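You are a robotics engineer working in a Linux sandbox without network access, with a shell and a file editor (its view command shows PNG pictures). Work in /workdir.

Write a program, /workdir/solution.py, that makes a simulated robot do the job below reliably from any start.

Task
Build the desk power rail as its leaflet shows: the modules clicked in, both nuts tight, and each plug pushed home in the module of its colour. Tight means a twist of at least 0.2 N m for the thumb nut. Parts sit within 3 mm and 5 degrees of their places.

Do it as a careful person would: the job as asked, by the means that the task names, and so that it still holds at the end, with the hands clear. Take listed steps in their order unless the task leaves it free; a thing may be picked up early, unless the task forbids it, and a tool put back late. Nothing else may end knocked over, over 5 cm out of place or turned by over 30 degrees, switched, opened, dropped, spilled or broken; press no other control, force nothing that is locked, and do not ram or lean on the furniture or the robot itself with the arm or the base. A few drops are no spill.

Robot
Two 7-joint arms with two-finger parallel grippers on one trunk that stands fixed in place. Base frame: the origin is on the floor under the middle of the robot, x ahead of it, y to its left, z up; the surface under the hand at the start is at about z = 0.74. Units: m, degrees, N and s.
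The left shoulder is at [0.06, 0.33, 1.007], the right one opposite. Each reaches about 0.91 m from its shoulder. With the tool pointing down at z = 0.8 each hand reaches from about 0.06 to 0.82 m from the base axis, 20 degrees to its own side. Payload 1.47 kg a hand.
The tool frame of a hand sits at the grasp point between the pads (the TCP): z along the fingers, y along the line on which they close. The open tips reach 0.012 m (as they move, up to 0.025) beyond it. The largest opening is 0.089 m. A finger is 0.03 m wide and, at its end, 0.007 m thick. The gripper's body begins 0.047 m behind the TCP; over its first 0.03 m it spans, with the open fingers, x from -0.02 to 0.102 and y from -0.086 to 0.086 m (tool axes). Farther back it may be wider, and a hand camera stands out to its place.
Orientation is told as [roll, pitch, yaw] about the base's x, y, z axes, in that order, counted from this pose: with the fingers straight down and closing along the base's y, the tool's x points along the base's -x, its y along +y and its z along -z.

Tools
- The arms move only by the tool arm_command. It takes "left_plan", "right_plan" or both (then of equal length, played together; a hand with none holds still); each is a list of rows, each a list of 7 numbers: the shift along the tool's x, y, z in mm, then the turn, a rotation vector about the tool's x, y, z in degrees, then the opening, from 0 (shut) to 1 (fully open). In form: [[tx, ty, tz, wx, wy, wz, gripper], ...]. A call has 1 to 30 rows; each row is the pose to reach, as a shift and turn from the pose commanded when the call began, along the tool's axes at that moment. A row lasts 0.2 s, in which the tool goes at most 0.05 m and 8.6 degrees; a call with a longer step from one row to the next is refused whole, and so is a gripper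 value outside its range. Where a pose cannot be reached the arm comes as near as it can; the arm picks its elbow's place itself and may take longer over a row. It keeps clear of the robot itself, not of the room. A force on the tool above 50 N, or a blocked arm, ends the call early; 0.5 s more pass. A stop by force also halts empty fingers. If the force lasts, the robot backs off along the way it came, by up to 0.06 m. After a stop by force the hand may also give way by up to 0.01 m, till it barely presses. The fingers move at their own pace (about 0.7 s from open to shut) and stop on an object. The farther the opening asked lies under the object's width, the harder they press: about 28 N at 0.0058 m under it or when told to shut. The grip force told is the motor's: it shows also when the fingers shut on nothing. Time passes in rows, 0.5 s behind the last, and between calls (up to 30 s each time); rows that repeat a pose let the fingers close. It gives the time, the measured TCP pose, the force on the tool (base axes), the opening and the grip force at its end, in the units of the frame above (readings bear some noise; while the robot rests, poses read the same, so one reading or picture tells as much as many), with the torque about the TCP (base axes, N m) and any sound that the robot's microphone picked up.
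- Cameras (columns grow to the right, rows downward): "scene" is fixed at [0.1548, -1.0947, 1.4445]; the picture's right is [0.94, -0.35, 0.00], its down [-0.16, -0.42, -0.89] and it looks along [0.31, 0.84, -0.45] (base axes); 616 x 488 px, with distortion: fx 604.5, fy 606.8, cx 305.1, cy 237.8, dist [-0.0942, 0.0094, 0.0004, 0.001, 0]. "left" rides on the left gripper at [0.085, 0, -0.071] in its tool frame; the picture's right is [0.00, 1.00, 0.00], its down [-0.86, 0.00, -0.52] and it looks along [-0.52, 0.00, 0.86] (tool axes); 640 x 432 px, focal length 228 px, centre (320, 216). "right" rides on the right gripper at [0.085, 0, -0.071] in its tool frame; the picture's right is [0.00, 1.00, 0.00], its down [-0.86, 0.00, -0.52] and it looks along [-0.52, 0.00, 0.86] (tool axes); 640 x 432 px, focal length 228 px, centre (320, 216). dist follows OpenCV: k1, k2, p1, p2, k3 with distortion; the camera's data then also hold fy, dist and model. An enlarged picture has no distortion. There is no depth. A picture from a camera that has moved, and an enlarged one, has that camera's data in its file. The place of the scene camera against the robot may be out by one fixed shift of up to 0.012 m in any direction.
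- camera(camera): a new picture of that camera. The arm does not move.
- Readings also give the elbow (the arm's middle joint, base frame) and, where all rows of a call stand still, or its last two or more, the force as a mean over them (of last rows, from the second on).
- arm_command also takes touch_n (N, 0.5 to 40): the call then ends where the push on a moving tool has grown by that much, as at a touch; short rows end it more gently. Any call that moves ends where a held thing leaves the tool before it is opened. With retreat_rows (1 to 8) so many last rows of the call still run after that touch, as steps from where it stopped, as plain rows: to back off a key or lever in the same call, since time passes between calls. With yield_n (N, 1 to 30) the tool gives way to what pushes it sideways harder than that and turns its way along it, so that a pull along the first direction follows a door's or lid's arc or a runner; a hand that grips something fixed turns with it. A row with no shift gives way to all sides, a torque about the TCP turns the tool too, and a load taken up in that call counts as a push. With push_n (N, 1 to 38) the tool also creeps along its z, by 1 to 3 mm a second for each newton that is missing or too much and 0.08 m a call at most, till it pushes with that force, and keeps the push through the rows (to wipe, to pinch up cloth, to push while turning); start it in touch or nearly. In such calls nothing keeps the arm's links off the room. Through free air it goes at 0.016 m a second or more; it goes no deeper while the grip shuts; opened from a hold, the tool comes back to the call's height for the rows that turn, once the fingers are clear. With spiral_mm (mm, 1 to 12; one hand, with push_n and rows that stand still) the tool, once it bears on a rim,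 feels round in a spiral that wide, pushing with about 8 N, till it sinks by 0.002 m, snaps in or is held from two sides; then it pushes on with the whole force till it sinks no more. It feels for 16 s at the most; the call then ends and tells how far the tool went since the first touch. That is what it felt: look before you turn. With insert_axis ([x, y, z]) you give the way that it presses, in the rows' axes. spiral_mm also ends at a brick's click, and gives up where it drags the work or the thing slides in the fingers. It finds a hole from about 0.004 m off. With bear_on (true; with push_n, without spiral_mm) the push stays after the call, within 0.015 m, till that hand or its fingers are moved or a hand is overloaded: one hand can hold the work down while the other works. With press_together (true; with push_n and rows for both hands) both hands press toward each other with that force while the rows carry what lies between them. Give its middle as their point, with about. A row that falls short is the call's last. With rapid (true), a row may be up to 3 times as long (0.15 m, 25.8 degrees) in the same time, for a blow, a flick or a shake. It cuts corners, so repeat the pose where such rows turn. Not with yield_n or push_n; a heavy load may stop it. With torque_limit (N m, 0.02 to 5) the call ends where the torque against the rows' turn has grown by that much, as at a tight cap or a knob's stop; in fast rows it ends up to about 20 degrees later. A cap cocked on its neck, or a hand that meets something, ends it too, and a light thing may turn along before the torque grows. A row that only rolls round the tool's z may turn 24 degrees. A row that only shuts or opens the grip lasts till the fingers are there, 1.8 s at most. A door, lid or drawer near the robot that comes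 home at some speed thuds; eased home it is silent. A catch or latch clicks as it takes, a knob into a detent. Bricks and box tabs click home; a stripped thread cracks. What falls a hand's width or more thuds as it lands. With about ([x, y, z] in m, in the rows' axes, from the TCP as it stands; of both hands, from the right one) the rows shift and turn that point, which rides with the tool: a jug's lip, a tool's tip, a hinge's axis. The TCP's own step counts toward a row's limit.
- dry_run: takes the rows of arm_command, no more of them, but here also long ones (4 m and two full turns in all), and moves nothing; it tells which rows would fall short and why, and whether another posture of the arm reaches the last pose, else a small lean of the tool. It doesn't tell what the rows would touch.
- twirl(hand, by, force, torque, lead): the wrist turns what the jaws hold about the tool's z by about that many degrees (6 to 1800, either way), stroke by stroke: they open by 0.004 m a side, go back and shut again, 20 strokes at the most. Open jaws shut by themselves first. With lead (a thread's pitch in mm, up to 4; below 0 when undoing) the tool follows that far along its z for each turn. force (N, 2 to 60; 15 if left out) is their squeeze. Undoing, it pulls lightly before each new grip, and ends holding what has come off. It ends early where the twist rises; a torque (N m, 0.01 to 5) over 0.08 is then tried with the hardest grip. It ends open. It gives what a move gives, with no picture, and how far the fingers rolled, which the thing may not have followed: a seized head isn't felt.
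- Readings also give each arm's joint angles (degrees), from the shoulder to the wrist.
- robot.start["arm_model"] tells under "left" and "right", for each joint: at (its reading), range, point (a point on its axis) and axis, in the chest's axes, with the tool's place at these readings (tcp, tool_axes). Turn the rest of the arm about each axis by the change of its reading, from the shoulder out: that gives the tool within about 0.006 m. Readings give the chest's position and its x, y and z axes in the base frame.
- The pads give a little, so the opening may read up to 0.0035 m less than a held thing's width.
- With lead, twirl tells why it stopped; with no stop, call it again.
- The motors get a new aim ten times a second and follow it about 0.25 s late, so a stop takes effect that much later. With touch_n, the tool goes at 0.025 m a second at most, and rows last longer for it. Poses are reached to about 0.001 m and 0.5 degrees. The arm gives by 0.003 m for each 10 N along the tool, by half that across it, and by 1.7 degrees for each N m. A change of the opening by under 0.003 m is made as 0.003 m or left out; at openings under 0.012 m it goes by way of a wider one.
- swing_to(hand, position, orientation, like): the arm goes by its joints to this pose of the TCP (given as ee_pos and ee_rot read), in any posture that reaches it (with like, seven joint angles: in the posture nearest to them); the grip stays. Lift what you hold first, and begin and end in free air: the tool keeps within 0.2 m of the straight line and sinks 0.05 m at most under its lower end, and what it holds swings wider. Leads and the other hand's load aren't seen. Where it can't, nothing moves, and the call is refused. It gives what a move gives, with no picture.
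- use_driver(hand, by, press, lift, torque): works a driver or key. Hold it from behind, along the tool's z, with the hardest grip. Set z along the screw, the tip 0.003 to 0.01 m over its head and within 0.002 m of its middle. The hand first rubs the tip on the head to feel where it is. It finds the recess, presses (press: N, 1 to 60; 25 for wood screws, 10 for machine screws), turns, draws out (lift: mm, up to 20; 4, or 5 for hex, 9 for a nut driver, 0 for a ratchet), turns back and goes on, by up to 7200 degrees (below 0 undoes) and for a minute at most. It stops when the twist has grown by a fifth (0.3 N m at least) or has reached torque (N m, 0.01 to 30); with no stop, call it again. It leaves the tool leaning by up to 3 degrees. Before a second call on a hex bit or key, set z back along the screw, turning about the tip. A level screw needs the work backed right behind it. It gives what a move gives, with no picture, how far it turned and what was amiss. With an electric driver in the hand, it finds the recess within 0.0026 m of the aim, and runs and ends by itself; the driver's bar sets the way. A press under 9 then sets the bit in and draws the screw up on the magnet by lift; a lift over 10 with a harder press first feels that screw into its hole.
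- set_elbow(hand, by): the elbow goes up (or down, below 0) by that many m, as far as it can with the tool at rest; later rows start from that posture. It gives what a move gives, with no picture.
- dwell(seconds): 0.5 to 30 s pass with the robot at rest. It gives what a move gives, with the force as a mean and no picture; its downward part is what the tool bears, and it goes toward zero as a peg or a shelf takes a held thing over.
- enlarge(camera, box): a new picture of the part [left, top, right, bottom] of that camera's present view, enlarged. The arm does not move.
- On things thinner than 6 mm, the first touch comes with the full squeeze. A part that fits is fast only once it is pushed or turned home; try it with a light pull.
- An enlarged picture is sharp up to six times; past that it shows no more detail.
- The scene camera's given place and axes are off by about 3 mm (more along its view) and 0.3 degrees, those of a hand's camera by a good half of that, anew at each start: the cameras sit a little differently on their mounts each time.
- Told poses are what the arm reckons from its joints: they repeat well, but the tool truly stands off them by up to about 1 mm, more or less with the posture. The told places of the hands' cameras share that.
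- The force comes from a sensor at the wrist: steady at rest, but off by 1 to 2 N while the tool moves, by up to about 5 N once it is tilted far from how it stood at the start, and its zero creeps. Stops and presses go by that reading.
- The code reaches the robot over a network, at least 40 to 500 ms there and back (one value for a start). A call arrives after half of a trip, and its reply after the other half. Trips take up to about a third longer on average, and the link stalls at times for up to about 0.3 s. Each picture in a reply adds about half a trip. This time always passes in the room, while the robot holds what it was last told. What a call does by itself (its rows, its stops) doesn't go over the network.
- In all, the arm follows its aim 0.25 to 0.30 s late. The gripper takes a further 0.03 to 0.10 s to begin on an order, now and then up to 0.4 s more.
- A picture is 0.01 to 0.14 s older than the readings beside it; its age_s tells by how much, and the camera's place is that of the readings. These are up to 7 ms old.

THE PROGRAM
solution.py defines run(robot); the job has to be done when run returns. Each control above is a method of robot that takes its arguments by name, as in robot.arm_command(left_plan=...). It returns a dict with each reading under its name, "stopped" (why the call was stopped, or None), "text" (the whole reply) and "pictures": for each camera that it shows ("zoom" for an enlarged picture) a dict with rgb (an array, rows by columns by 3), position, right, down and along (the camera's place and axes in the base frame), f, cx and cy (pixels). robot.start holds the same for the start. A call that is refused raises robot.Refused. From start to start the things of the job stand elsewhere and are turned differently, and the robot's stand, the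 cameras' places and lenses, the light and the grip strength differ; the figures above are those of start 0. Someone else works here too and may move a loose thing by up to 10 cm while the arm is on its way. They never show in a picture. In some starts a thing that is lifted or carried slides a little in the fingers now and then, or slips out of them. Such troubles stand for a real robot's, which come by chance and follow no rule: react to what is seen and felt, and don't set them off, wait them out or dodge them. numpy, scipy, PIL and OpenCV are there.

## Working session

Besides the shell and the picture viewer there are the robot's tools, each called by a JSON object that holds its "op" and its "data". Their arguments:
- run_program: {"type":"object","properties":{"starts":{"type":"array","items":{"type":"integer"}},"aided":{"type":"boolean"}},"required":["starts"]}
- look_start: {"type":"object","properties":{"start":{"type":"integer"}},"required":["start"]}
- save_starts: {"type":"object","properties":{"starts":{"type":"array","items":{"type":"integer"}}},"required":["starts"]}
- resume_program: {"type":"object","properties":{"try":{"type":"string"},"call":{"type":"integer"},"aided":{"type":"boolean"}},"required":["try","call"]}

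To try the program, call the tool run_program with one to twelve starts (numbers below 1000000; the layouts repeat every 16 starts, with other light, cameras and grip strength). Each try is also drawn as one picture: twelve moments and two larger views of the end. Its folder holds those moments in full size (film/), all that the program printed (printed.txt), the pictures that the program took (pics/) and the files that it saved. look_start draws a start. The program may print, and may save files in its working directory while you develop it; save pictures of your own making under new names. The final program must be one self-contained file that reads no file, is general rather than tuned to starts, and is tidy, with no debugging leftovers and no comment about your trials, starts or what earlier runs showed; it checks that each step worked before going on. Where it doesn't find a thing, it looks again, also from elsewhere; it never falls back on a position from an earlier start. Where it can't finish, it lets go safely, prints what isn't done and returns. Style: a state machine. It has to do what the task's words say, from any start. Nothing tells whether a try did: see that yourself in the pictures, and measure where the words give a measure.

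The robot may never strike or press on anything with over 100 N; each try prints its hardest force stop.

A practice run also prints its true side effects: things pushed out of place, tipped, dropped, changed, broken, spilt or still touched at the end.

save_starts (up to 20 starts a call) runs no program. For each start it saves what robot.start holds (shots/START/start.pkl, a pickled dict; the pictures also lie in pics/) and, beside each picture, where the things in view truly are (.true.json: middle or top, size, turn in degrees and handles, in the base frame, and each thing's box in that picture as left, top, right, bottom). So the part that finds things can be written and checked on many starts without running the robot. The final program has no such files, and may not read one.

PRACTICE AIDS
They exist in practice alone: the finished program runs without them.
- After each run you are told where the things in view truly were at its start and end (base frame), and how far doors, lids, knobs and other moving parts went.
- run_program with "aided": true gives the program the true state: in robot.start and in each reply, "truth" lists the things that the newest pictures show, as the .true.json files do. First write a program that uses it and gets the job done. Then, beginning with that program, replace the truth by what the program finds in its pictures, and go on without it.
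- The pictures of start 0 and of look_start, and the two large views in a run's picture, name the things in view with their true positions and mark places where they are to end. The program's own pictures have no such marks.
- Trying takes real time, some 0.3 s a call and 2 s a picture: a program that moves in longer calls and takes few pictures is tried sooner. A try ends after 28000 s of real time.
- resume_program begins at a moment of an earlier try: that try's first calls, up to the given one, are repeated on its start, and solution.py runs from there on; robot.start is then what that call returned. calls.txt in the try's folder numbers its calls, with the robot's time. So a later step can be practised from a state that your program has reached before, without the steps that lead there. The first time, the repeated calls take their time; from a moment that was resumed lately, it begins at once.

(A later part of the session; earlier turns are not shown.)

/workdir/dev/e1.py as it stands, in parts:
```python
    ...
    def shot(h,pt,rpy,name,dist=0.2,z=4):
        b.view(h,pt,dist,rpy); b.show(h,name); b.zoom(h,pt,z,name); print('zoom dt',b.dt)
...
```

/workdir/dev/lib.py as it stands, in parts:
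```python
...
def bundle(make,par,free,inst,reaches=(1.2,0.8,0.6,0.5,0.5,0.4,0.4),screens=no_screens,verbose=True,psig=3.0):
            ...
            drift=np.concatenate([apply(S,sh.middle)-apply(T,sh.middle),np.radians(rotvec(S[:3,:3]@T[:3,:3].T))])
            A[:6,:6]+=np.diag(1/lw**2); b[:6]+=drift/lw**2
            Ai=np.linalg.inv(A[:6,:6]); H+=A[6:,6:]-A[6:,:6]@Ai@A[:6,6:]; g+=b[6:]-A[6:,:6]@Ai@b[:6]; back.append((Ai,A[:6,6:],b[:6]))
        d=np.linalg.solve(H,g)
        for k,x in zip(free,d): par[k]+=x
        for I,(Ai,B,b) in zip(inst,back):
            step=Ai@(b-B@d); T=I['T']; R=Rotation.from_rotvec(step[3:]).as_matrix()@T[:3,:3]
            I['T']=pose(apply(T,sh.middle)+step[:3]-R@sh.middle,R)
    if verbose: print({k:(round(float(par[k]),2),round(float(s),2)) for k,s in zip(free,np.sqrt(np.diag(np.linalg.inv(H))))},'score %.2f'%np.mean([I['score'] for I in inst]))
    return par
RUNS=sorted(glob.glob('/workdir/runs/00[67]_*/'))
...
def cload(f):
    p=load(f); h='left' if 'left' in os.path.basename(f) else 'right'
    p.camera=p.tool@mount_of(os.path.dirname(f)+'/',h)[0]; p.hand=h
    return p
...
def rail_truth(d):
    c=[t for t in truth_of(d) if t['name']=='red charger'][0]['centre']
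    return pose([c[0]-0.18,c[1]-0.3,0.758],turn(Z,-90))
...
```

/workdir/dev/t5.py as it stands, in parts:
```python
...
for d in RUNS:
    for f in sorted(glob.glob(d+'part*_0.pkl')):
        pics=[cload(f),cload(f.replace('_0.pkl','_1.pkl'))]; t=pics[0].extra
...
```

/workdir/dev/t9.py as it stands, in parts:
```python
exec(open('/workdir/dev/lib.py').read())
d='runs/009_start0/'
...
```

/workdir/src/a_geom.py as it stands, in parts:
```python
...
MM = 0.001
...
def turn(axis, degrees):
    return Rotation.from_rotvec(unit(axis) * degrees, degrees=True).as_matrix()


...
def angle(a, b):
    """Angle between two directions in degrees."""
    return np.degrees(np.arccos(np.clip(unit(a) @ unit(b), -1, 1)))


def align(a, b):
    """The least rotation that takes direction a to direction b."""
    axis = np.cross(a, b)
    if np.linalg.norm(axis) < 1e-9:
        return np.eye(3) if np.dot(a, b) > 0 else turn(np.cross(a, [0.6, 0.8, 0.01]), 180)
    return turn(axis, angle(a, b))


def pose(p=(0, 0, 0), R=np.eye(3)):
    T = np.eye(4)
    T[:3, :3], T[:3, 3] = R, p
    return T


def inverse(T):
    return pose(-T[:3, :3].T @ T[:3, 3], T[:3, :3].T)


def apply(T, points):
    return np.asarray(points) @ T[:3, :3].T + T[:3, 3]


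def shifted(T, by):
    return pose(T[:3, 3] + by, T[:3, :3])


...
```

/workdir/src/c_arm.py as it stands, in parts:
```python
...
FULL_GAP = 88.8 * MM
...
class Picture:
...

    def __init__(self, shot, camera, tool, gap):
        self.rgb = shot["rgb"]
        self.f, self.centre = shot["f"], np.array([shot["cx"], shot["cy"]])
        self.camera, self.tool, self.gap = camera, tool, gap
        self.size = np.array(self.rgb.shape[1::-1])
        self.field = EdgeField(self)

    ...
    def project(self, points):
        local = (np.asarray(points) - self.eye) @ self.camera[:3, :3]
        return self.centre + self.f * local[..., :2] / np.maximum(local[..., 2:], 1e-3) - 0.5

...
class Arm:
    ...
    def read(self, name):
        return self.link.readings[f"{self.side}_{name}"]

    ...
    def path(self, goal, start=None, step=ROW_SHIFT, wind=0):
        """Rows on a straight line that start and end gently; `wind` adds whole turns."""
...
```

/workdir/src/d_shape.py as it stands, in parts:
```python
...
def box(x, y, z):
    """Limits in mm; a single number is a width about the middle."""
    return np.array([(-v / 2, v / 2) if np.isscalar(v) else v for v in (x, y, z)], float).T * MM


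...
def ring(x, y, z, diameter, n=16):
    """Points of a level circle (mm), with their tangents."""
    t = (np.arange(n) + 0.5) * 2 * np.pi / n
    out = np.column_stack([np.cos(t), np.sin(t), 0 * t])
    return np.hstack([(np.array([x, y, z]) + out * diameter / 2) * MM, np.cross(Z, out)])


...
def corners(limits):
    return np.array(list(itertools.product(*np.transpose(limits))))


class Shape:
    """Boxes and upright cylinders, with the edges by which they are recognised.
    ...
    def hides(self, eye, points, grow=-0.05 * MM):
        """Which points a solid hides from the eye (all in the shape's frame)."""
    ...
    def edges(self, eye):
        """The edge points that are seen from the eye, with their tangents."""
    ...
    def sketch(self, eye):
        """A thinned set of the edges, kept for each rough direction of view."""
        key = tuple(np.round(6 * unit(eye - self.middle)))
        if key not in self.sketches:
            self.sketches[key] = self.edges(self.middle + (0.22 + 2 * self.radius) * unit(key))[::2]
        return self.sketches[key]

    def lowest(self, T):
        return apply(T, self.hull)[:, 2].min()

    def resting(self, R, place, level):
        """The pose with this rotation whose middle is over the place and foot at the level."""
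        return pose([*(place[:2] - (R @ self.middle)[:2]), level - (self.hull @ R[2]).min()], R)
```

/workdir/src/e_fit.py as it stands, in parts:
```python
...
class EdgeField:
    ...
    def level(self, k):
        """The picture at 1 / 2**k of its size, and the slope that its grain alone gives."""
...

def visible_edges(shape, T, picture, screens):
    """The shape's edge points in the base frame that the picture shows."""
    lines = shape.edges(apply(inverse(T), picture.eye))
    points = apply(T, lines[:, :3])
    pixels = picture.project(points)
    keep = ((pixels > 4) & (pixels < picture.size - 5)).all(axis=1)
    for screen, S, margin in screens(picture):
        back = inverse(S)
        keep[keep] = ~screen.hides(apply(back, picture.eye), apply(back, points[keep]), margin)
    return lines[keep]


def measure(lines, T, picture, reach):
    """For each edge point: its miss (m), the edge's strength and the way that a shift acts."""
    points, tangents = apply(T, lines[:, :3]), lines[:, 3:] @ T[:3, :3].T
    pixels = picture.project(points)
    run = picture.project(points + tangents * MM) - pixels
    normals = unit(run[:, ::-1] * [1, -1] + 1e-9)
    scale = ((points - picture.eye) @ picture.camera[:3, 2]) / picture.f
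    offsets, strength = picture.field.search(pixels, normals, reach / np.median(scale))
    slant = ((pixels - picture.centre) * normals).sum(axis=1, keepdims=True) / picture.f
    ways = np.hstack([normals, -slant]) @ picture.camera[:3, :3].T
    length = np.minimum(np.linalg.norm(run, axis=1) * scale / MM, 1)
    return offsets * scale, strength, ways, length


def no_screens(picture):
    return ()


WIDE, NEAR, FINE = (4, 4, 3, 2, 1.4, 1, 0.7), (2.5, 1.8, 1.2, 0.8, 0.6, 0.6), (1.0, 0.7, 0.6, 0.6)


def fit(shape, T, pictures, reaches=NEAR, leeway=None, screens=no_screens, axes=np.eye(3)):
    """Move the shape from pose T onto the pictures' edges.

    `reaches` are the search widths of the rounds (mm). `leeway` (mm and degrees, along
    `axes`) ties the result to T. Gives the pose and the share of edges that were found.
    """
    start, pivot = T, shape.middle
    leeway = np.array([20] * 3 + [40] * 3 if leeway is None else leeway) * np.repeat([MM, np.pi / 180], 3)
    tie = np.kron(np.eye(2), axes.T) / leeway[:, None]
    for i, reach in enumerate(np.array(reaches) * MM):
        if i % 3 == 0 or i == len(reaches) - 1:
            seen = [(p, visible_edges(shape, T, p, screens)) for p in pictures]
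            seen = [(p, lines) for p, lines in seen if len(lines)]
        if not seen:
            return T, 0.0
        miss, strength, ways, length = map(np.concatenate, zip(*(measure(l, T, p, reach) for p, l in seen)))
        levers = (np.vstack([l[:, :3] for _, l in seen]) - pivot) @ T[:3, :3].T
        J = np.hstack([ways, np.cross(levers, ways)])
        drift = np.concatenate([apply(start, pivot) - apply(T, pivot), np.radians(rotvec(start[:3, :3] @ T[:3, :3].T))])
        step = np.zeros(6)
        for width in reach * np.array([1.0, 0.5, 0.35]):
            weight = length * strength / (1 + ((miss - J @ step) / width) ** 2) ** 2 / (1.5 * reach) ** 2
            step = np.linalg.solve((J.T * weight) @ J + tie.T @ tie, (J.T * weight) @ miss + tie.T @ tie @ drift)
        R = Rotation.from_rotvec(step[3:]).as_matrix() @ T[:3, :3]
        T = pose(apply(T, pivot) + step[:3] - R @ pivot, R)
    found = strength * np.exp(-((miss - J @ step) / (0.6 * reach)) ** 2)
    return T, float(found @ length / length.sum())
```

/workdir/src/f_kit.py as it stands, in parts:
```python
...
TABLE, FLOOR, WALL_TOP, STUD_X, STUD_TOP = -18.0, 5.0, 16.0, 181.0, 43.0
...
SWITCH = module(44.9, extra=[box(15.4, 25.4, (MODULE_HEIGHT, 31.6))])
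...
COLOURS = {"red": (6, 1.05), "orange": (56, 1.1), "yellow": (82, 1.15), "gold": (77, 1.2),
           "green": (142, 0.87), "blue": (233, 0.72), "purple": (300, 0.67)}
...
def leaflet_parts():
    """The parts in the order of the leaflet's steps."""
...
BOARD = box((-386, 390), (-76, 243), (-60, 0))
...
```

```bash
cd /workdir && cat > src/g_sight.py <<'EOF'


# ------------------------------------------------------------ finding things

BOARD_TINT = np.array([0.21, 0.29])
WAYS = 8
FACES_UP = [np.eye(3), turn(X, 180), turn(Y, 90), turn(X, 90)]


def ramp(value, low, high):
    return np.clip((value - low) / (high - low), 0, 1)


def tones(rgb, balance):
    """Log brightness and the two log channel ratios."""
    log = np.log(np.asarray(rgb, np.float32) + 2)
    return log.mean(axis=-1), log[..., :2] - log[..., 1:] - balance


def likeness(colour, tint):
    """How well tints agree with a colour's hue; white, grey and black are all neutral."""
    strength = np.linalg.norm(tint, axis=-1)
    if colour not in COLOURS:
        return 1 - ramp(strength, 0.12, 0.24)
    hue, full = COLOURS[colour]
    off = (np.degrees(np.arctan2(tint[..., 1], tint[..., 0])) - hue + 180) % 360 - 180
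    warm = 40 < hue < 100
    return (1 - ramp(np.abs(off), *((9, 17) if warm else (20, 35)))) * ramp(strength / full, *((0.5, 0.7) if warm else (0.25, 0.5)))


def sample(picture, points):
    """The colours at those of the points that the picture shows."""
    pixels = np.round(picture.project(points)).astype(int)
    pixels = pixels[((pixels >= 0) & (pixels < picture.size)).all(axis=1)]
    return picture.field.level(0)[0][pixels[:, 1], pixels[:, 0]]


def covered(picture, things):
    """A mask of the pixels on these (shape, pose) pairs."""
    mask = np.zeros(picture.size[::-1], np.uint8)
    for shape, T in things:
        for solid in shape.solids:
            outline = np.clip(picture.project(apply(T, corners(solid))), -5000, 5000).astype(np.int32)
            cv2.fillConvexPoly(mask, cv2.convexHull(outline), 255)
    return mask


class Plan:
    """A picture redrawn on a level grid round a centre; rows run along the base's x."""

    def __init__(self, picture, centre, half, cell, hidden=()):
        self.picture, self.centre, self.cell = picture, np.asarray(centre), cell
        self.half = np.round(np.broadcast_to(half, 2) / cell).astype(int)
        steps = np.meshgrid(*(np.arange(-n, n + 1) * cell for n in self.half), 0.0, indexing="ij")
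        self.points = self.centre + np.stack(steps, axis=-1)[:, :, 0]
        self.pixels = picture.project(self.points).astype(np.float32)
        pixel = np.linalg.norm(picture.eye - self.centre) / picture.f
        smooth = cv2.GaussianBlur(picture.rgb.astype(np.float32), (0, 0), float(np.clip(0.45 * cell / pixel, 0.5, 4)))
        self.image = cv2.remap(smooth, self.pixels, None, cv2.INTER_LINEAR, borderMode=cv2.BORDER_REPLICATE)
        self.seen = self.clear_of([(fingers(picture.gap), picture.tool), *hidden])
        self.shade, self.tint = tones(self.image, picture.balance)

    def clear_of(self, things):
        free = cv2.remap(255 - covered(self.picture, things), self.pixels, None, cv2.INTER_NEAREST)
        return cv2.erode(free, np.ones((3, 3), np.uint8)) > 0

    def cells(self, points):
        eye = self.picture.eye
        flat = (points - eye)[:, :2] * ((self.centre[2] - eye[2]) / (points[:, 2:] - eye[2]))
        return (eye[:2] + flat - self.centre[:2]) / self.cell + self.half

    def edge_layers(self):
        """For each direction of an edge, how strongly one passes near each cell."""
        gx, gy = (cv2.Sobel(self.image, cv2.CV_32F, *order, scale=1 / 8) for order in ((0, 1), (1, 0)))
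        xx, xy, yy = (gx * gx).sum(axis=2), (gx * gy).sum(axis=2), (gy * gy).sum(axis=2)
        slope, way = np.sqrt(np.hypot(xx - yy, 2 * xy)), np.arctan2(2 * xy, xx - yy)
        grain = np.median(slope[self.seen]) if self.seen.any() else 1.0
        clear = np.maximum(slope - 1.5 * grain, 0) * self.seen
        strength = clear / (clear + 2 + 2 * grain)
        layers = [strength * (0.5 - 0.5 * np.cos(way - 2 * np.pi * k / WAYS)) ** 5 for k in range(WAYS)]
        layers = np.array([cv2.GaussianBlur(layer.astype(np.float32), (0, 0), 1.0) for layer in layers])
        return layers - 0.7 * layers.mean(axis=0)


def match(shape, poses, plans, reach, colour=None):
    """Slide each pose level by up to `reach`; gives (score, pose) pairs, the best first."""
    cell = plans[0].cell
    n = np.round(np.broadcast_to(reach, 2) / cell).astype(int)
    windows = []
    for plan in plans:
        paint = likeness(colour, plan.tint) * plan.seen if colour else 0 * plan.shade
        layers = np.concatenate([plan.edge_layers(), [cv2.blur(paint.astype(np.float32), (3, 3))]])
        windows.append(np.lib.stride_tricks.sliding_window_view(layers, 2 * n + 1, axis=(1, 2)))
    inner = shape.middle + 0.6 * (corners(shape.bounds) - shape.middle)
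    found = []
    for T in poses:
        total, back = 0, inverse(T)
        for plan, window in zip(plans, windows):
            lines = shape.sketch(apply(back, plan.picture.eye))
            at, ahead, inside = (plan.cells(apply(T, p)) for p in (lines[:, :3], lines[:, :3] + lines[:, 3:] * cell, inner))
            run = ahead - at
            way = np.round(np.arctan2(run[:, 1], run[:, 0]) / np.pi * WAYS).astype(int) % WAYS
            weight = np.minimum(np.hypot(*run.T), 1)
            weight = np.concatenate([weight / weight.sum(), np.full(8, 0.3 / 8)]).astype(np.float32)
            i, j = np.clip(np.round(np.vstack([at, inside])).astype(int) - n, 0, np.array(window.shape[1:3]) - 1).T
            total = total + np.tensordot(weight, window[np.append(way, [WAYS] * 8), i, j], 1)
        best = np.unravel_index(np.argmax(total), total.shape)
        found.append((float(total[best]) / len(plans), shifted(T, [*((best - n) * cell), 0])))
    return sorted(found, key=lambda pair: -pair[0])


def spread(count):
    """Directions spread evenly over the sphere."""
    z, round_ = 1 - (2 * np.arange(count) + 1) / count, np.arange(count) * np.pi * (3 - 5 ** 0.5)
    return np.column_stack([np.sqrt(1 - z * z) * np.cos(round_), np.sqrt(1 - z * z) * np.sin(round_), z])


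def attitudes(part, flat):
    """Rotations in which a part may lie: on a face, or in any way at all."""
    if part.kind == "nut":
        return FACES_UP[:2] + [turn(Z, yaw) @ FACES_UP[2] for yaw in range(0, 360, 15)] if flat else \
            [align(Z, axis) for axis in spread(200)]
    if flat:
        return [turn(Z, yaw) @ R for k, R in enumerate(FACES_UP) for yaw in range(0, 180 if k < 2 else 360, 10)]
    return [align(Z, axis) @ turn(Z, spin) for axis in spread(220) if axis[2] > 0 for spin in range(0, 180, 14)]


def lookalikes(part, T):
    """The poses in which the part fills about the same space."""
    size = part.shape.bounds[1] - part.shape.bounds[0]
    turns = [np.eye(3), turn(X, 180)]
    if part.kind != "nut" and abs(size[0] - size[1]) < 3 * MM:
        turns += [R @ turn(Z, 90) for R in turns]
    return [T @ pose(part.shape.middle - R @ part.shape.middle, R) for R in turns]


def distinct(found, part, count):
    """The best poses that differ from one another."""
    kept = []
    for _, T in found:
        axes = [2] if part.kind == "nut" else [0, 1, 2]
        if not any(np.abs((T[:3, axes] * K[:3, axes]).sum(axis=0)).min() > 0.96
                   and np.linalg.norm(apply(T, part.shape.middle) - apply(K, part.shape.middle)) < 7 * MM for K in kept):
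            kept.append(T)
            if len(kept) == count:
                break
    return kept


def painted(part, T, pictures, screens=no_screens):
    """How well the colour where the part should show agrees with its own (0 to 1)."""
    shape, shares, shades = part.shape, [], []
    core = max(shape.solids, key=lambda solid: np.prod(solid[1] - solid[0]))
    steps = np.array(list(itertools.product((-0.55, 0, 0.55), repeat=3)))
    inner = apply(T, core.mean(axis=0) + steps * (core[1] - core[0]) / 2)
    around = apply(T, shape.middle) + np.vstack([ring(0, 0, 0, 2 * shape.radius / MM + d, 40)[:, :3] for d in (30, 50)])
    for picture in pictures:
        inside, outside = sample(picture, inner[unscreened(picture, inner, screens)]), sample(picture, around)
        if len(inside) > 8:
            shade, tint = tones(inside, picture.balance)
            share = likeness(part.colour, tint)
            if part.shape is SWITCH:
                shade, share = np.percentile(shade, 30), np.maximum(share, likeness("red", tint) * (share.mean() > 0.2))
            shares.append(share.mean())
            if len(outside) > 8:
                shades.append(np.median(shade) - np.median(tones(outside, 0)[0]))
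    shade = np.mean(shades) if shades else None
    bright = 1.0 if shade is None else {"white": ramp(shade, -0.3, -0.05), "black": 1 - ramp(shade, -0.25, 0.0),
                                        "grey": 1 - ramp(shade, 0.15, 0.35)}.get(part.colour, 1.0)
    return float(np.mean(shares) * bright) if shares else 0.0


def recognise(part, pictures, place, levels, screens=no_screens, reach=18 * MM, good=0.55):
    """Search round a place for the part, resting on one of the levels; gives (score, pose)."""
    shape = part.shape
    centre = [*place[:2], max(levels) + 12 * MM]
    plans = [Plan(picture, centre, shape.radius + reach + 25 * MM, 1.3 * MM) for picture in pictures]
    best = (0.0, None)
    for flat in (True, False):
        poses = [shape.resting(R, place, level) for R in attitudes(part, flat) for level in (levels if flat else levels[:1])]
        rough = [fit(shape, T, pictures, WIDE, screens=screens)
                 for T in distinct(match(shape, poses, plans, reach, part.colour), part, 4 if flat else 10)]
        for T in distinct(sorted(((score, T) for T, score in rough), key=lambda pair: -pair[0]), part, 2):
            for variant in lookalikes(part, T):
                variant, score = fit(shape, variant, pictures, WIDE[2:] + FINE, screens=screens)
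                score *= ramp(painted(part, variant, pictures, screens), 0.1, 0.7)
                score *= ramp(shape.lowest(variant) - min(levels), -9 * MM, -4 * MM)
                best = max(best, (float(score), variant), key=lambda pair: pair[0])
        if best[0] > good:
            break
    return best
EOF
python3 - <<'EOF'
s=open('/workdir/src/e_fit.py').read()
old=s[s.index('def visible_edges'):s.index('def measure')]
new='''def no_screens(picture):
    return ()


def unscreened(picture, points, screens):
    """Which points lie in the picture and behind none of its (shape, pose, margin) screens."""
    pixels = picture.project(points)
    keep = ((pixels > 4) & (pixels < picture.size - 5)).all(axis=1)
    for screen, S, margin in screens(picture):
        back = inverse(S)
        keep[keep] = ~screen.hides(apply(back, picture.eye), apply(back, points[keep]), margin)
    return keep


def visible_edges(shape, T, picture, screens):
    lines = shape.edges(apply(inverse(T), picture.eye))
    return lines[unscreened(picture, apply(T, lines[:, :3]), screens)]


'''
s=s.replace('def no_screens(picture):\n    return ()\n\n\n','').replace(old,new)
s=s.replace('''    for i, reach in enumerate(np.array(reaches) * MM):
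''','''    pixel = min(np.linalg.norm(apply(T, pivot) - p.eye) / p.f for p in pictures)
    for i, reach in enumerate(np.maximum(np.array(reaches) * MM, 1.3 * min(pixel, MM))):
''')
open('/workdir/src/e_fit.py','w').write(s)
s=open('/workdir/src/c_arm.py').read()
s=s.replace('''    def __init__(self, shot, camera, tool, gap):
        self.rgb = shot["rgb"]
''','''    def __init__(self, shot, camera, tool, gap, balance=(0.0, 0.0)):
        self.rgb, self.balance = shot["rgb"], np.asarray(balance)
''')
open('/workdir/src/c_arm.py','w').write(s)
s=open('/workdir/src/f_kit.py').read()
s+='''

def tip_depth(gap):
    """How far the finger tips reach beyond the TCP at this opening."""
    return np.sqrt(0.055 ** 2 - (0.035465 - (FULL_GAP - gap) / 2) ** 2) - 0.030039


def finger_boxes(gap, opening=None):
    """Pad, finger and two links on each side, over all gaps from `gap` up to `opening`."""
    opening = gap if opening is None else opening
    inner, outer, tip, back = gap / MM / 2, opening / MM / 2, tip_depth(gap) / MM - 1, tip_depth(opening) / MM - 1
    sizes = [(32.6, 0, 6.5, -38, 0), (17, 6, 12, -42, -7.5), (26, 0, 30, -70, -42), (26, 30, 48, -90, -53)]
    return np.array([box(x, (s * (inner + y0), s * (outer + y1))[::s], (back + z0, tip + z1))
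                     for x, y0, y1, z0, z1 in sizes for s in (-1, 1)])


HAND_BOXES = np.array([box((-23, 29), 104, (-85, -47)), box(76, 104, (-160, -85)), box((-58, -30), 38, (-124, -82)),
                       box((73, 109), 50, (-102, -66)), box((30, 85), 30, (-130, -90)), box(100, 100, (-280, -160))])


def fingers(gap):
    return Shape([*finger_boxes(gap), box((-23, 29), 104, (-70, -47))], bare=True)
'''
open('/workdir/src/f_kit.py','w').write(s)
EOF
sed -i 's/\[a-f\]_\*/[a-h]_*/' dev/lib.py
cat >> dev/lib.py <<'EOF'
def board_points():
    g=lambda xr,yr: [[x,y,0] for x in np.arange(*xr,8) for y in np.arange(*yr,8)]
    return np.array(g((-380,380),(-70,-42))+g((-380,380),(42,64))+g((-100,380),(130,235))+g((-380,-215),(-42,140))+g((215,380),(-42,140)))*MM
_bal={}
def bload(f):
    p=cload(f); d=os.path.dirname(f)+'/'
    if (d,p.hand) not in _bal:
        c=np.vstack([sample(cload(g),apply(rail_truth(d),board_points())) for g in glob.glob(d+f'survey_{p.hand}*')])
        _bal[d,p.hand]=np.median(tones(c,0)[1],0)-BOARD_TINT
    p.balance=_bal[d,p.hand]
    return p
def part_named(n):
    return [p for p in leaflet_parts() if p.name.endswith(n)][0]
def levels_at(T,place):
    l=apply(inverse(T),place)[:2]; out=np.max(np.maximum(BOARD[0,:2]-l,l-BOARD[1,:2]))
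    return [0.758+z*MM for z,ok in ((TABLE,out>-0.035),(0,out<0.02)) if ok]
EOF
cat > dev/t11.py <<'EOF'
exec(open('/workdir/dev/lib.py').read())
rng=np.random.default_rng(0); res=[]; parts={}
mode=sys.argv[1]
for d in RUNS:
    T0=rail_truth(d); sv=[bload(f) for f in sorted(glob.glob(d+'survey*'))]
    for f in sorted(glob.glob(d+'part*_0.pkl')):
        pics=[bload(f),bload(f.replace('_0.pkl','_1.pkl'))]; t=pics[0].extra; c=np.array(t['centre'])
        if mode=='survey':
            pics=[p for p in sv if ((p.project(c)>35)&(p.project(c)<p.size-35)).all()]
            pics=sorted(pics,key=lambda p:np.linalg.norm(p.eye-c))[:2]
        part=parts.setdefault(t['name'],part_named(t['name'])); t0=time.time()
        s,T=recognise(part,pics,c+rng.uniform(-8,8,3)*MM,levels_at(T0,c))
        e=(apply(T,part.shape.middle)-c)/MM if T is not None else np.ones(3)*99; tilt=angle(T[:3,2],Z) if T is not None else -1
        bad=np.linalg.norm(e)>3 or abs(tilt-t['tilt'])>6
        res.append((s,bad,time.time()-t0))
        if bad or s<0.4: print('BAD' if bad else 'low',f[-28:],t['name'],len(pics),'score %.2f'%s,e.round(1),'tilt %.0f/%d'%(tilt,t['tilt']),'paint %.2f'%(painted(part,T,pics) if T is not None else 0),'%.1fs'%res[-1][2])
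r=np.array(res); print(len(r),'bad',r[:,1].sum(),'score pct',np.percentile(r[:,0],[0,5,25,50,75]),'time',r[:,2].mean(),r[:,2].max())
EOF
export OMP_NUM_THREADS=1 OPENBLAS_NUM_THREADS=1; (python3 dev/t11.py close > /tmp/c.txt 2>&1 & python3 dev/t11.py survey > /tmp/s.txt 2>&1; wait); cat /tmp/c.txt /tmp/s.txt
```

```text
BAD 006_start0/part_right6_0.pkl end block 2 score 0.68 [-0.7 -1.6 -2.5] tilt 1/0 paint 0.97 0.2s
BAD 7_start18/part_right10_0.pkl thumb nut 2 score 0.48 [-0.4 -2.4 -1.3] tilt 16/180 paint 0.70 0.4s
BAD 007_start21/part_left9_0.pkl end block 2 score 0.59 [ 0.2 -0.8 -0.4] tilt 179/0 paint 0.96 0.1s
BAD 07_start25/part_right7_0.pkl end block 2 score 0.68 [-1.3  0.2 -0.4] tilt 179/0 paint 0.97 0.1s
BAD 07_start26/part_right6_0.pkl end block 2 score 0.61 [0.4 0.2 0.5] tilt 178/0 paint 0.96 0.1s
BAD 07_start26/part_right7_0.pkl end block 2 score 0.64 [ 0.6  0.4 -0.4] tilt 180/0 paint 0.98 0.3s
BAD 007_start28/part_left9_0.pkl end block 2 score 0.61 [-0.   0.6 -0.5] tilt 179/0 paint 0.95 0.1s
BAD 07_start28/part_right7_0.pkl end block 2 score 0.63 [-0.1  0.7 -0. ] tilt 179/0 paint 0.98 0.1s
BAD 07_start30/part_right6_0.pkl end block 2 score 0.61 [ 0.4 -0.3 -0.6] tilt 178/0 paint 0.96 0.2s
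99 bad 9.0 score pct [0.4705 0.5675 0.6206 0.664  0.7117] time 0.24972504557985248 1.0927469730377197
BAD 006_start0/part_left15_0.pkl white socket module 1 score 0.75 [-1.  -1.5  1.7] tilt 178/0 paint 1.00 0.1s
BAD 06_start0/part_right14_0.pkl blank module 2 score 0.60 [-0.2  0.3 -3.6] tilt 78/77 paint 1.00 0.7s
BAD 006_start0/part_right6_0.pkl end block 2 score 0.57 [-0.9 -0.2 -1.7] tilt 179/0 paint 1.00 0.1s
BAD 07_start18/part_left11_0.pkl red socket module 1 score 0.55 [ 3.6  1.  -2.5] tilt 172/39 paint 0.99 0.1s
BAD 07_start18/part_left12_0.pkl white socket module 1 score 0.76 [-1.9 -1.5  3.9] tilt 173/0 paint 0.98 0.1s
BAD 07_start18/part_left13_0.pkl switch module 1 score 0.67 [-2.7  0.7 -8.2] tilt 173/0 paint 0.97 0.1s
BAD 07_start18/part_left15_0.pkl white socket module 2 score 0.61 [-0.4  0.5 -0.7] tilt 179/0 paint 0.98 0.2s
BAD 007_start18/part_left8_0.pkl end block 2 score 0.58 [-1.1 -0.7  0.5] tilt 177/0 paint 1.00 0.3s
BAD 7_start18/part_right10_0.pkl thumb nut 1 score 0.59 [ 3.4 -0.8  8.1] tilt 29/180 paint 1.00 0.2s
BAD 07_start21/part_left12_0.pkl white socket module 2 score 0.58 [-0.6 -6.4  5.2] tilt 165/0 paint 0.99 0.2s
BAD 07_start21/part_left14_0.pkl red socket module 1 score 0.62 [ 5.1 -0.4 -9. ] tilt 165/0 paint 1.00 0.1s
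BAD 007_start21/part_left9_0.pkl end block 1 score 0.63 [ 0.8 -2.1 -2.2] tilt 2/0 paint 0.98 0.1s
BAD 7_start21/part_right15_0.pkl usb module 1 score 0.58 [-2.2  1.6  1.8] tilt 74/72 paint 1.00 0.4s
BAD 07_start21/part_right7_0.pkl end block 2 score 0.39 [-1.2 -0.3  3.3] tilt 8/0 paint 1.00 0.8s
low 07_start21/part_right9_0.pkl video module 2 score 0.38 [-1.1  0.9 -0.2] tilt 91/90 paint 1.00 0.7s
BAD 07_start25/part_left11_0.pkl switch module 2 score 0.66 [ 0.1  0.7 -3.7] tilt 179/0 paint 0.94 0.2s
BAD 07_start25/part_left13_0.pkl red socket module 1 score 0.75 [1.5 0.3 1. ] tilt 177/0 paint 0.85 0.1s
BAD 07_start25/part_left14_0.pkl white socket module 2 score 0.57 [-0.6  0.6 -2.3] tilt 172/0 paint 0.99 0.2s
BAD 07_start25/part_left15_0.pkl white socket module 2 score 0.56 [-0.7 -0.1 -3. ] tilt 27/27 paint 0.97 0.8s
BAD 7_start25/part_right14_0.pkl network module 2 score 0.52 [-1.8  2.4 -1. ] tilt 90/90 paint 1.00 0.8s
BAD 7_start25/part_right15_0.pkl usb module 1 score 0.58 [-2.9  2.8 -4.2] tilt 90/90 paint 1.00 0.4s
BAD 07_start25/part_right5_0.pkl end block 2 score 0.38 [1.3 2.7 2.5] tilt 20/0 paint 1.00 0.6s
BAD 07_start25/part_right8_0.pkl thumb nut 1 score 0.57 [-1.8  1.8 -1.7] tilt 2/0 paint 1.00 0.1s
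BAD 07_start25/part_right9_0.pkl blank module 1 score 0.80 [-2.9  0.8  1.5] tilt 84/90 paint 1.00 0.1s
BAD 07_start26/part_left12_0.pkl red socket module 2 score 0.57 [ 0.5  2.2 -1.6] tilt 179/0 paint 0.93 0.2s
BAD 7_start26/part_right11_0.pkl audio module 1 score 0.62 [-4.  -2.4 -9. ] tilt 86/90 paint 1.00 0.1s
BAD 07_start26/part_right6_0.pkl end block 1 score 0.49 [ 2.1  1.1 -3.5] tilt 177/0 paint 1.00 0.4s
BAD 07_start26/part_right9_0.pkl thumb nut 1 score 0.62 [-0.4  0.4  4.3] tilt 6/0 paint 0.98 0.1s
BAD 07_start28/part_left11_0.pkl white socket module 1 score 0.73 [-0.5  0.3  0.7] tilt 175/0 paint 1.00 0.1s
BAD 07_start28/part_left12_0.pkl switch module 1 score 0.45 [-1.1  0.5 -2.9] tilt 25/26 paint 0.66 0.6s
BAD 07_start28/part_left14_0.pkl white socket module 2 score 0.48 [1.2 0.5 0.8] tilt 177/0 paint 0.98 0.8s
BAD 7_start28/part_right10_0.pkl thumb nut 1 score 0.42 [-0.3  0.9 -2.1] tilt 176/0 paint 0.89 0.2s
BAD 07_start28/part_right7_0.pkl end block 1 score 0.60 [-1.   0.8  0.2] tilt 179/0 paint 1.00 0.1s
BAD 07_start30/part_left12_0.pkl switch module 1 score 0.64 [ 3.2 -1.1  3. ] tilt 177/180 paint 1.00 0.1s
BAD 07_start30/part_left15_0.pkl white socket module 2 score 0.54 [-0.4  1.2 -4.6] tilt 176/0 paint 1.00 0.9s
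BAD 7_start30/part_right10_0.pkl usb module 1 score 0.75 [-0.6 -1.   2.8] tilt 82/90 paint 1.00 0.1s
BAD 07_start30/part_right6_0.pkl end block 2 score 0.54 [ 0.7 -0.4  0.3] tilt 172/0 paint 1.00 0.6s
99 bad 36.0 score pct [0.3771 0.4345 0.5409 0.5802 0.6243] time 0.3308237465945157 0.9763476848602295
```

```bash
cd /workdir; ls; ls src dev runs; wc -l src/*.py; cat src/a_geom.py src/b_kin.py
```

```text
dev
pics
runs
shots
solution.py
src
start0
tools_truth.py
view
dev:
base.py
common.py
dbg.py
e1.py
e2.py
e3.py
e4.py
e5.py
lib.py
models0.py
mont.py
t1.py
t10.py
t11.py
t2.py
t3.py
t4.py
t5.py
t6.py
t7.py
t8.py
t9.py

runs:
002_start0
003_start0
004_start0
005_start0
006_start0
007_start18
007_start21
007_start25
007_start26
007_start28
007_start30
008_start0
008_start25
009_start0

src:
a_geom.py
b_kin.py
c_arm.py
d_shape.py
e_fit.py
f_kit.py
g_sight.py
   72 src/a_geom.py
   66 src/b_kin.py
  167 src/c_arm.py
  128 src/d_shape.py
  106 src/e_fit.py
  128 src/f_kit.py
  191 src/g_sight.py
  858 total
import itertools

import cv2
import numpy as np
from scipy.spatial.transform import Rotation

MM = 0.001
X, Y, Z = np.eye(3)
HANDS = ("left", "right")
FINGERS_DOWN = np.diag([-1.0, 1.0, -1.0])


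# ---------------------------------------------------------------- geometry

def unit(v):
    v = np.asarray(v, float)
    return v / np.linalg.norm(v, axis=-1, keepdims=True)


def turn(axis, degrees):
    return Rotation.from_rotvec(unit(axis) * degrees, degrees=True).as_matrix()


def rotvec(R):
    """Rotation vector in degrees."""
    return Rotation.from_matrix(R).as_rotvec(degrees=True)


def angle(a, b):
    """Angle between two directions in degrees."""
    return np.degrees(np.arccos(np.clip(unit(a) @ unit(b), -1, 1)))


def align(a, b):
    """The least rotation that takes direction a to direction b."""
    axis = np.cross(a, b)
    if np.linalg.norm(axis) < 1e-9:
        return np.eye(3) if np.dot(a, b) > 0 else turn(np.cross(a, [0.6, 0.8, 0.01]), 180)
    return turn(axis, angle(a, b))


def pose(p=(0, 0, 0), R=np.eye(3)):
    T = np.eye(4)
    T[:3, :3], T[:3, 3] = R, p
    return T


def inverse(T):
    return pose(-T[:3, :3].T @ T[:3, 3], T[:3, :3].T)


def apply(T, points):
    return np.asarray(points) @ T[:3, :3].T + T[:3, 3]


def shifted(T, by):
    return pose(T[:3, 3] + by, T[:3, :3])


def apart(A, B):
    """Distance and angle between two poses."""
    return (np.linalg.norm(A[:3, 3] - B[:3, 3]),
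            np.linalg.norm(rotvec(A[:3, :3].T @ B[:3, :3])))


def heading(T):
    return np.degrees(np.arctan2(T[1, 0], T[0, 0]))


def hand_down(yaw, lean=0.0):
    """Fingers down, leaning by `lean` so that the camera's side rises."""
    return turn(Z, yaw) @ FINGERS_DOWN @ turn(Y, lean)


# -------------------------------------------------------------- kinematics

class Kinematics:
    """One arm's chain, solved for many poses at once (angles in radians)."""

    def __init__(self, model, chest):
        self.q0 = np.radians(model["at"])
        self.low, self.high = np.radians(model["range"]).T
        self.axes = unit(np.array(model["axis"]) @ chest[:3, :3].T)
        self.points = apply(chest, model["point"])
        self.tool = chest @ pose(model["tcp"], np.array(model["tool_axes"]).T)
        self.shoulder = self.points[0]

    def forward(self, q):
        """Tool rotations and places, and each joint's axis and point."""
        n = len(q)
        R, t = np.tile(np.eye(3), (n, 1, 1)), np.zeros((n, 3))
        axes, points = np.empty((n, 7, 3)), np.empty((n, 7, 3))
        for j, (a, p) in enumerate(zip(self.axes, self.points)):
            axes[:, j], points[:, j] = R @ a, R @ p + t
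            K = np.cross(np.eye(3), a)
            d = (q[:, j] - self.q0[j])[:, None, None]
            R = R @ (np.eye(3) + np.sin(d) * K + (1 - np.cos(d)) * (K @ K))
            t = points[:, j] - R @ p
        return R @ self.tool[:3, :3], R @ self.tool[:3, 3] + t, axes, points

    def converge(self, targets, q, rounds, settle=0.3):
        """Damped least squares that draws the elbow upward; gives joints and misses."""
        q = q.copy()
        for _ in range(rounds + 1):
            R, t, axes, points = self.forward(q)
            spin = Rotation.from_matrix(targets[:, :3, :3] @ R.transpose(0, 2, 1)).as_rotvec()
            miss = np.hstack([targets[:, :3, 3] - t, 0.2 * spin])
            J = np.concatenate([np.cross(axes, t[:, None] - points), 0.2 * axes], axis=2)
            size = np.linalg.norm(miss, axis=1)
            damping = (1e-5 + 0.05 * size ** 2)[:, None, None] * np.eye(6)
            pull = np.zeros_like(q)
            pull[:, 2] = -settle * q[:, 2]
            rest = miss - np.einsum("njk,nj->nk", J, pull)
            step = pull + (J @ np.linalg.solve(J.transpose(0, 2, 1) @ J + damping, rest[..., None]))[..., 0]
            step *= np.minimum(1, 0.5 / (np.abs(step).max(axis=1, keepdims=True) + 1e-9))
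            q[:, :6] = np.clip(q + step, self.low, self.high)[:, :6]
            q[:, 6] += step[:, 6]
        return q, size

    def slack(self, q):
        """Least room left to a joint's end or to the stretched arm, in degrees."""
        ends = np.degrees(np.minimum(q - self.low, self.high - q)).min(axis=1)
        points = self.forward(q)[3]
        span = np.linalg.norm(points[:, 4] - self.shoulder, axis=1)
        return np.minimum(ends, (0.648 - span) / MM)

    def solve(self, targets):
        """An elbow-up posture for each target and its slack (negative: out of reach)."""
        targets = np.asarray(targets)
        wrist = targets[:, :3, 3] - 0.25 * targets[:, :3, 2] - self.shoulder
        q = np.tile(np.radians([0.0, 10, 0, 80, 0, 70, 0]), (len(targets), 1))
        q[:, 0] = np.arctan2(wrist[:, 1], wrist[:, 0]) * self.axes[0][2]
        R = self.forward(q)[0]
        twist = Rotation.from_matrix(R.transpose(0, 2, 1) @ targets[:, :3, :3]).as_quat()
        q[:, 6] += 2 * np.arctan2(twist[:, 2], twist[:, 3]) * np.sign(self.axes[6] @ self.tool[:3, 2])
        q, miss = self.converge(targets, q, 25)
        q[:, 6] = (q[:, 6] + np.pi) % (2 * np.pi) - np.pi
        return q, np.where(miss < 1 * MM, self.slack(q), -1.0)
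```

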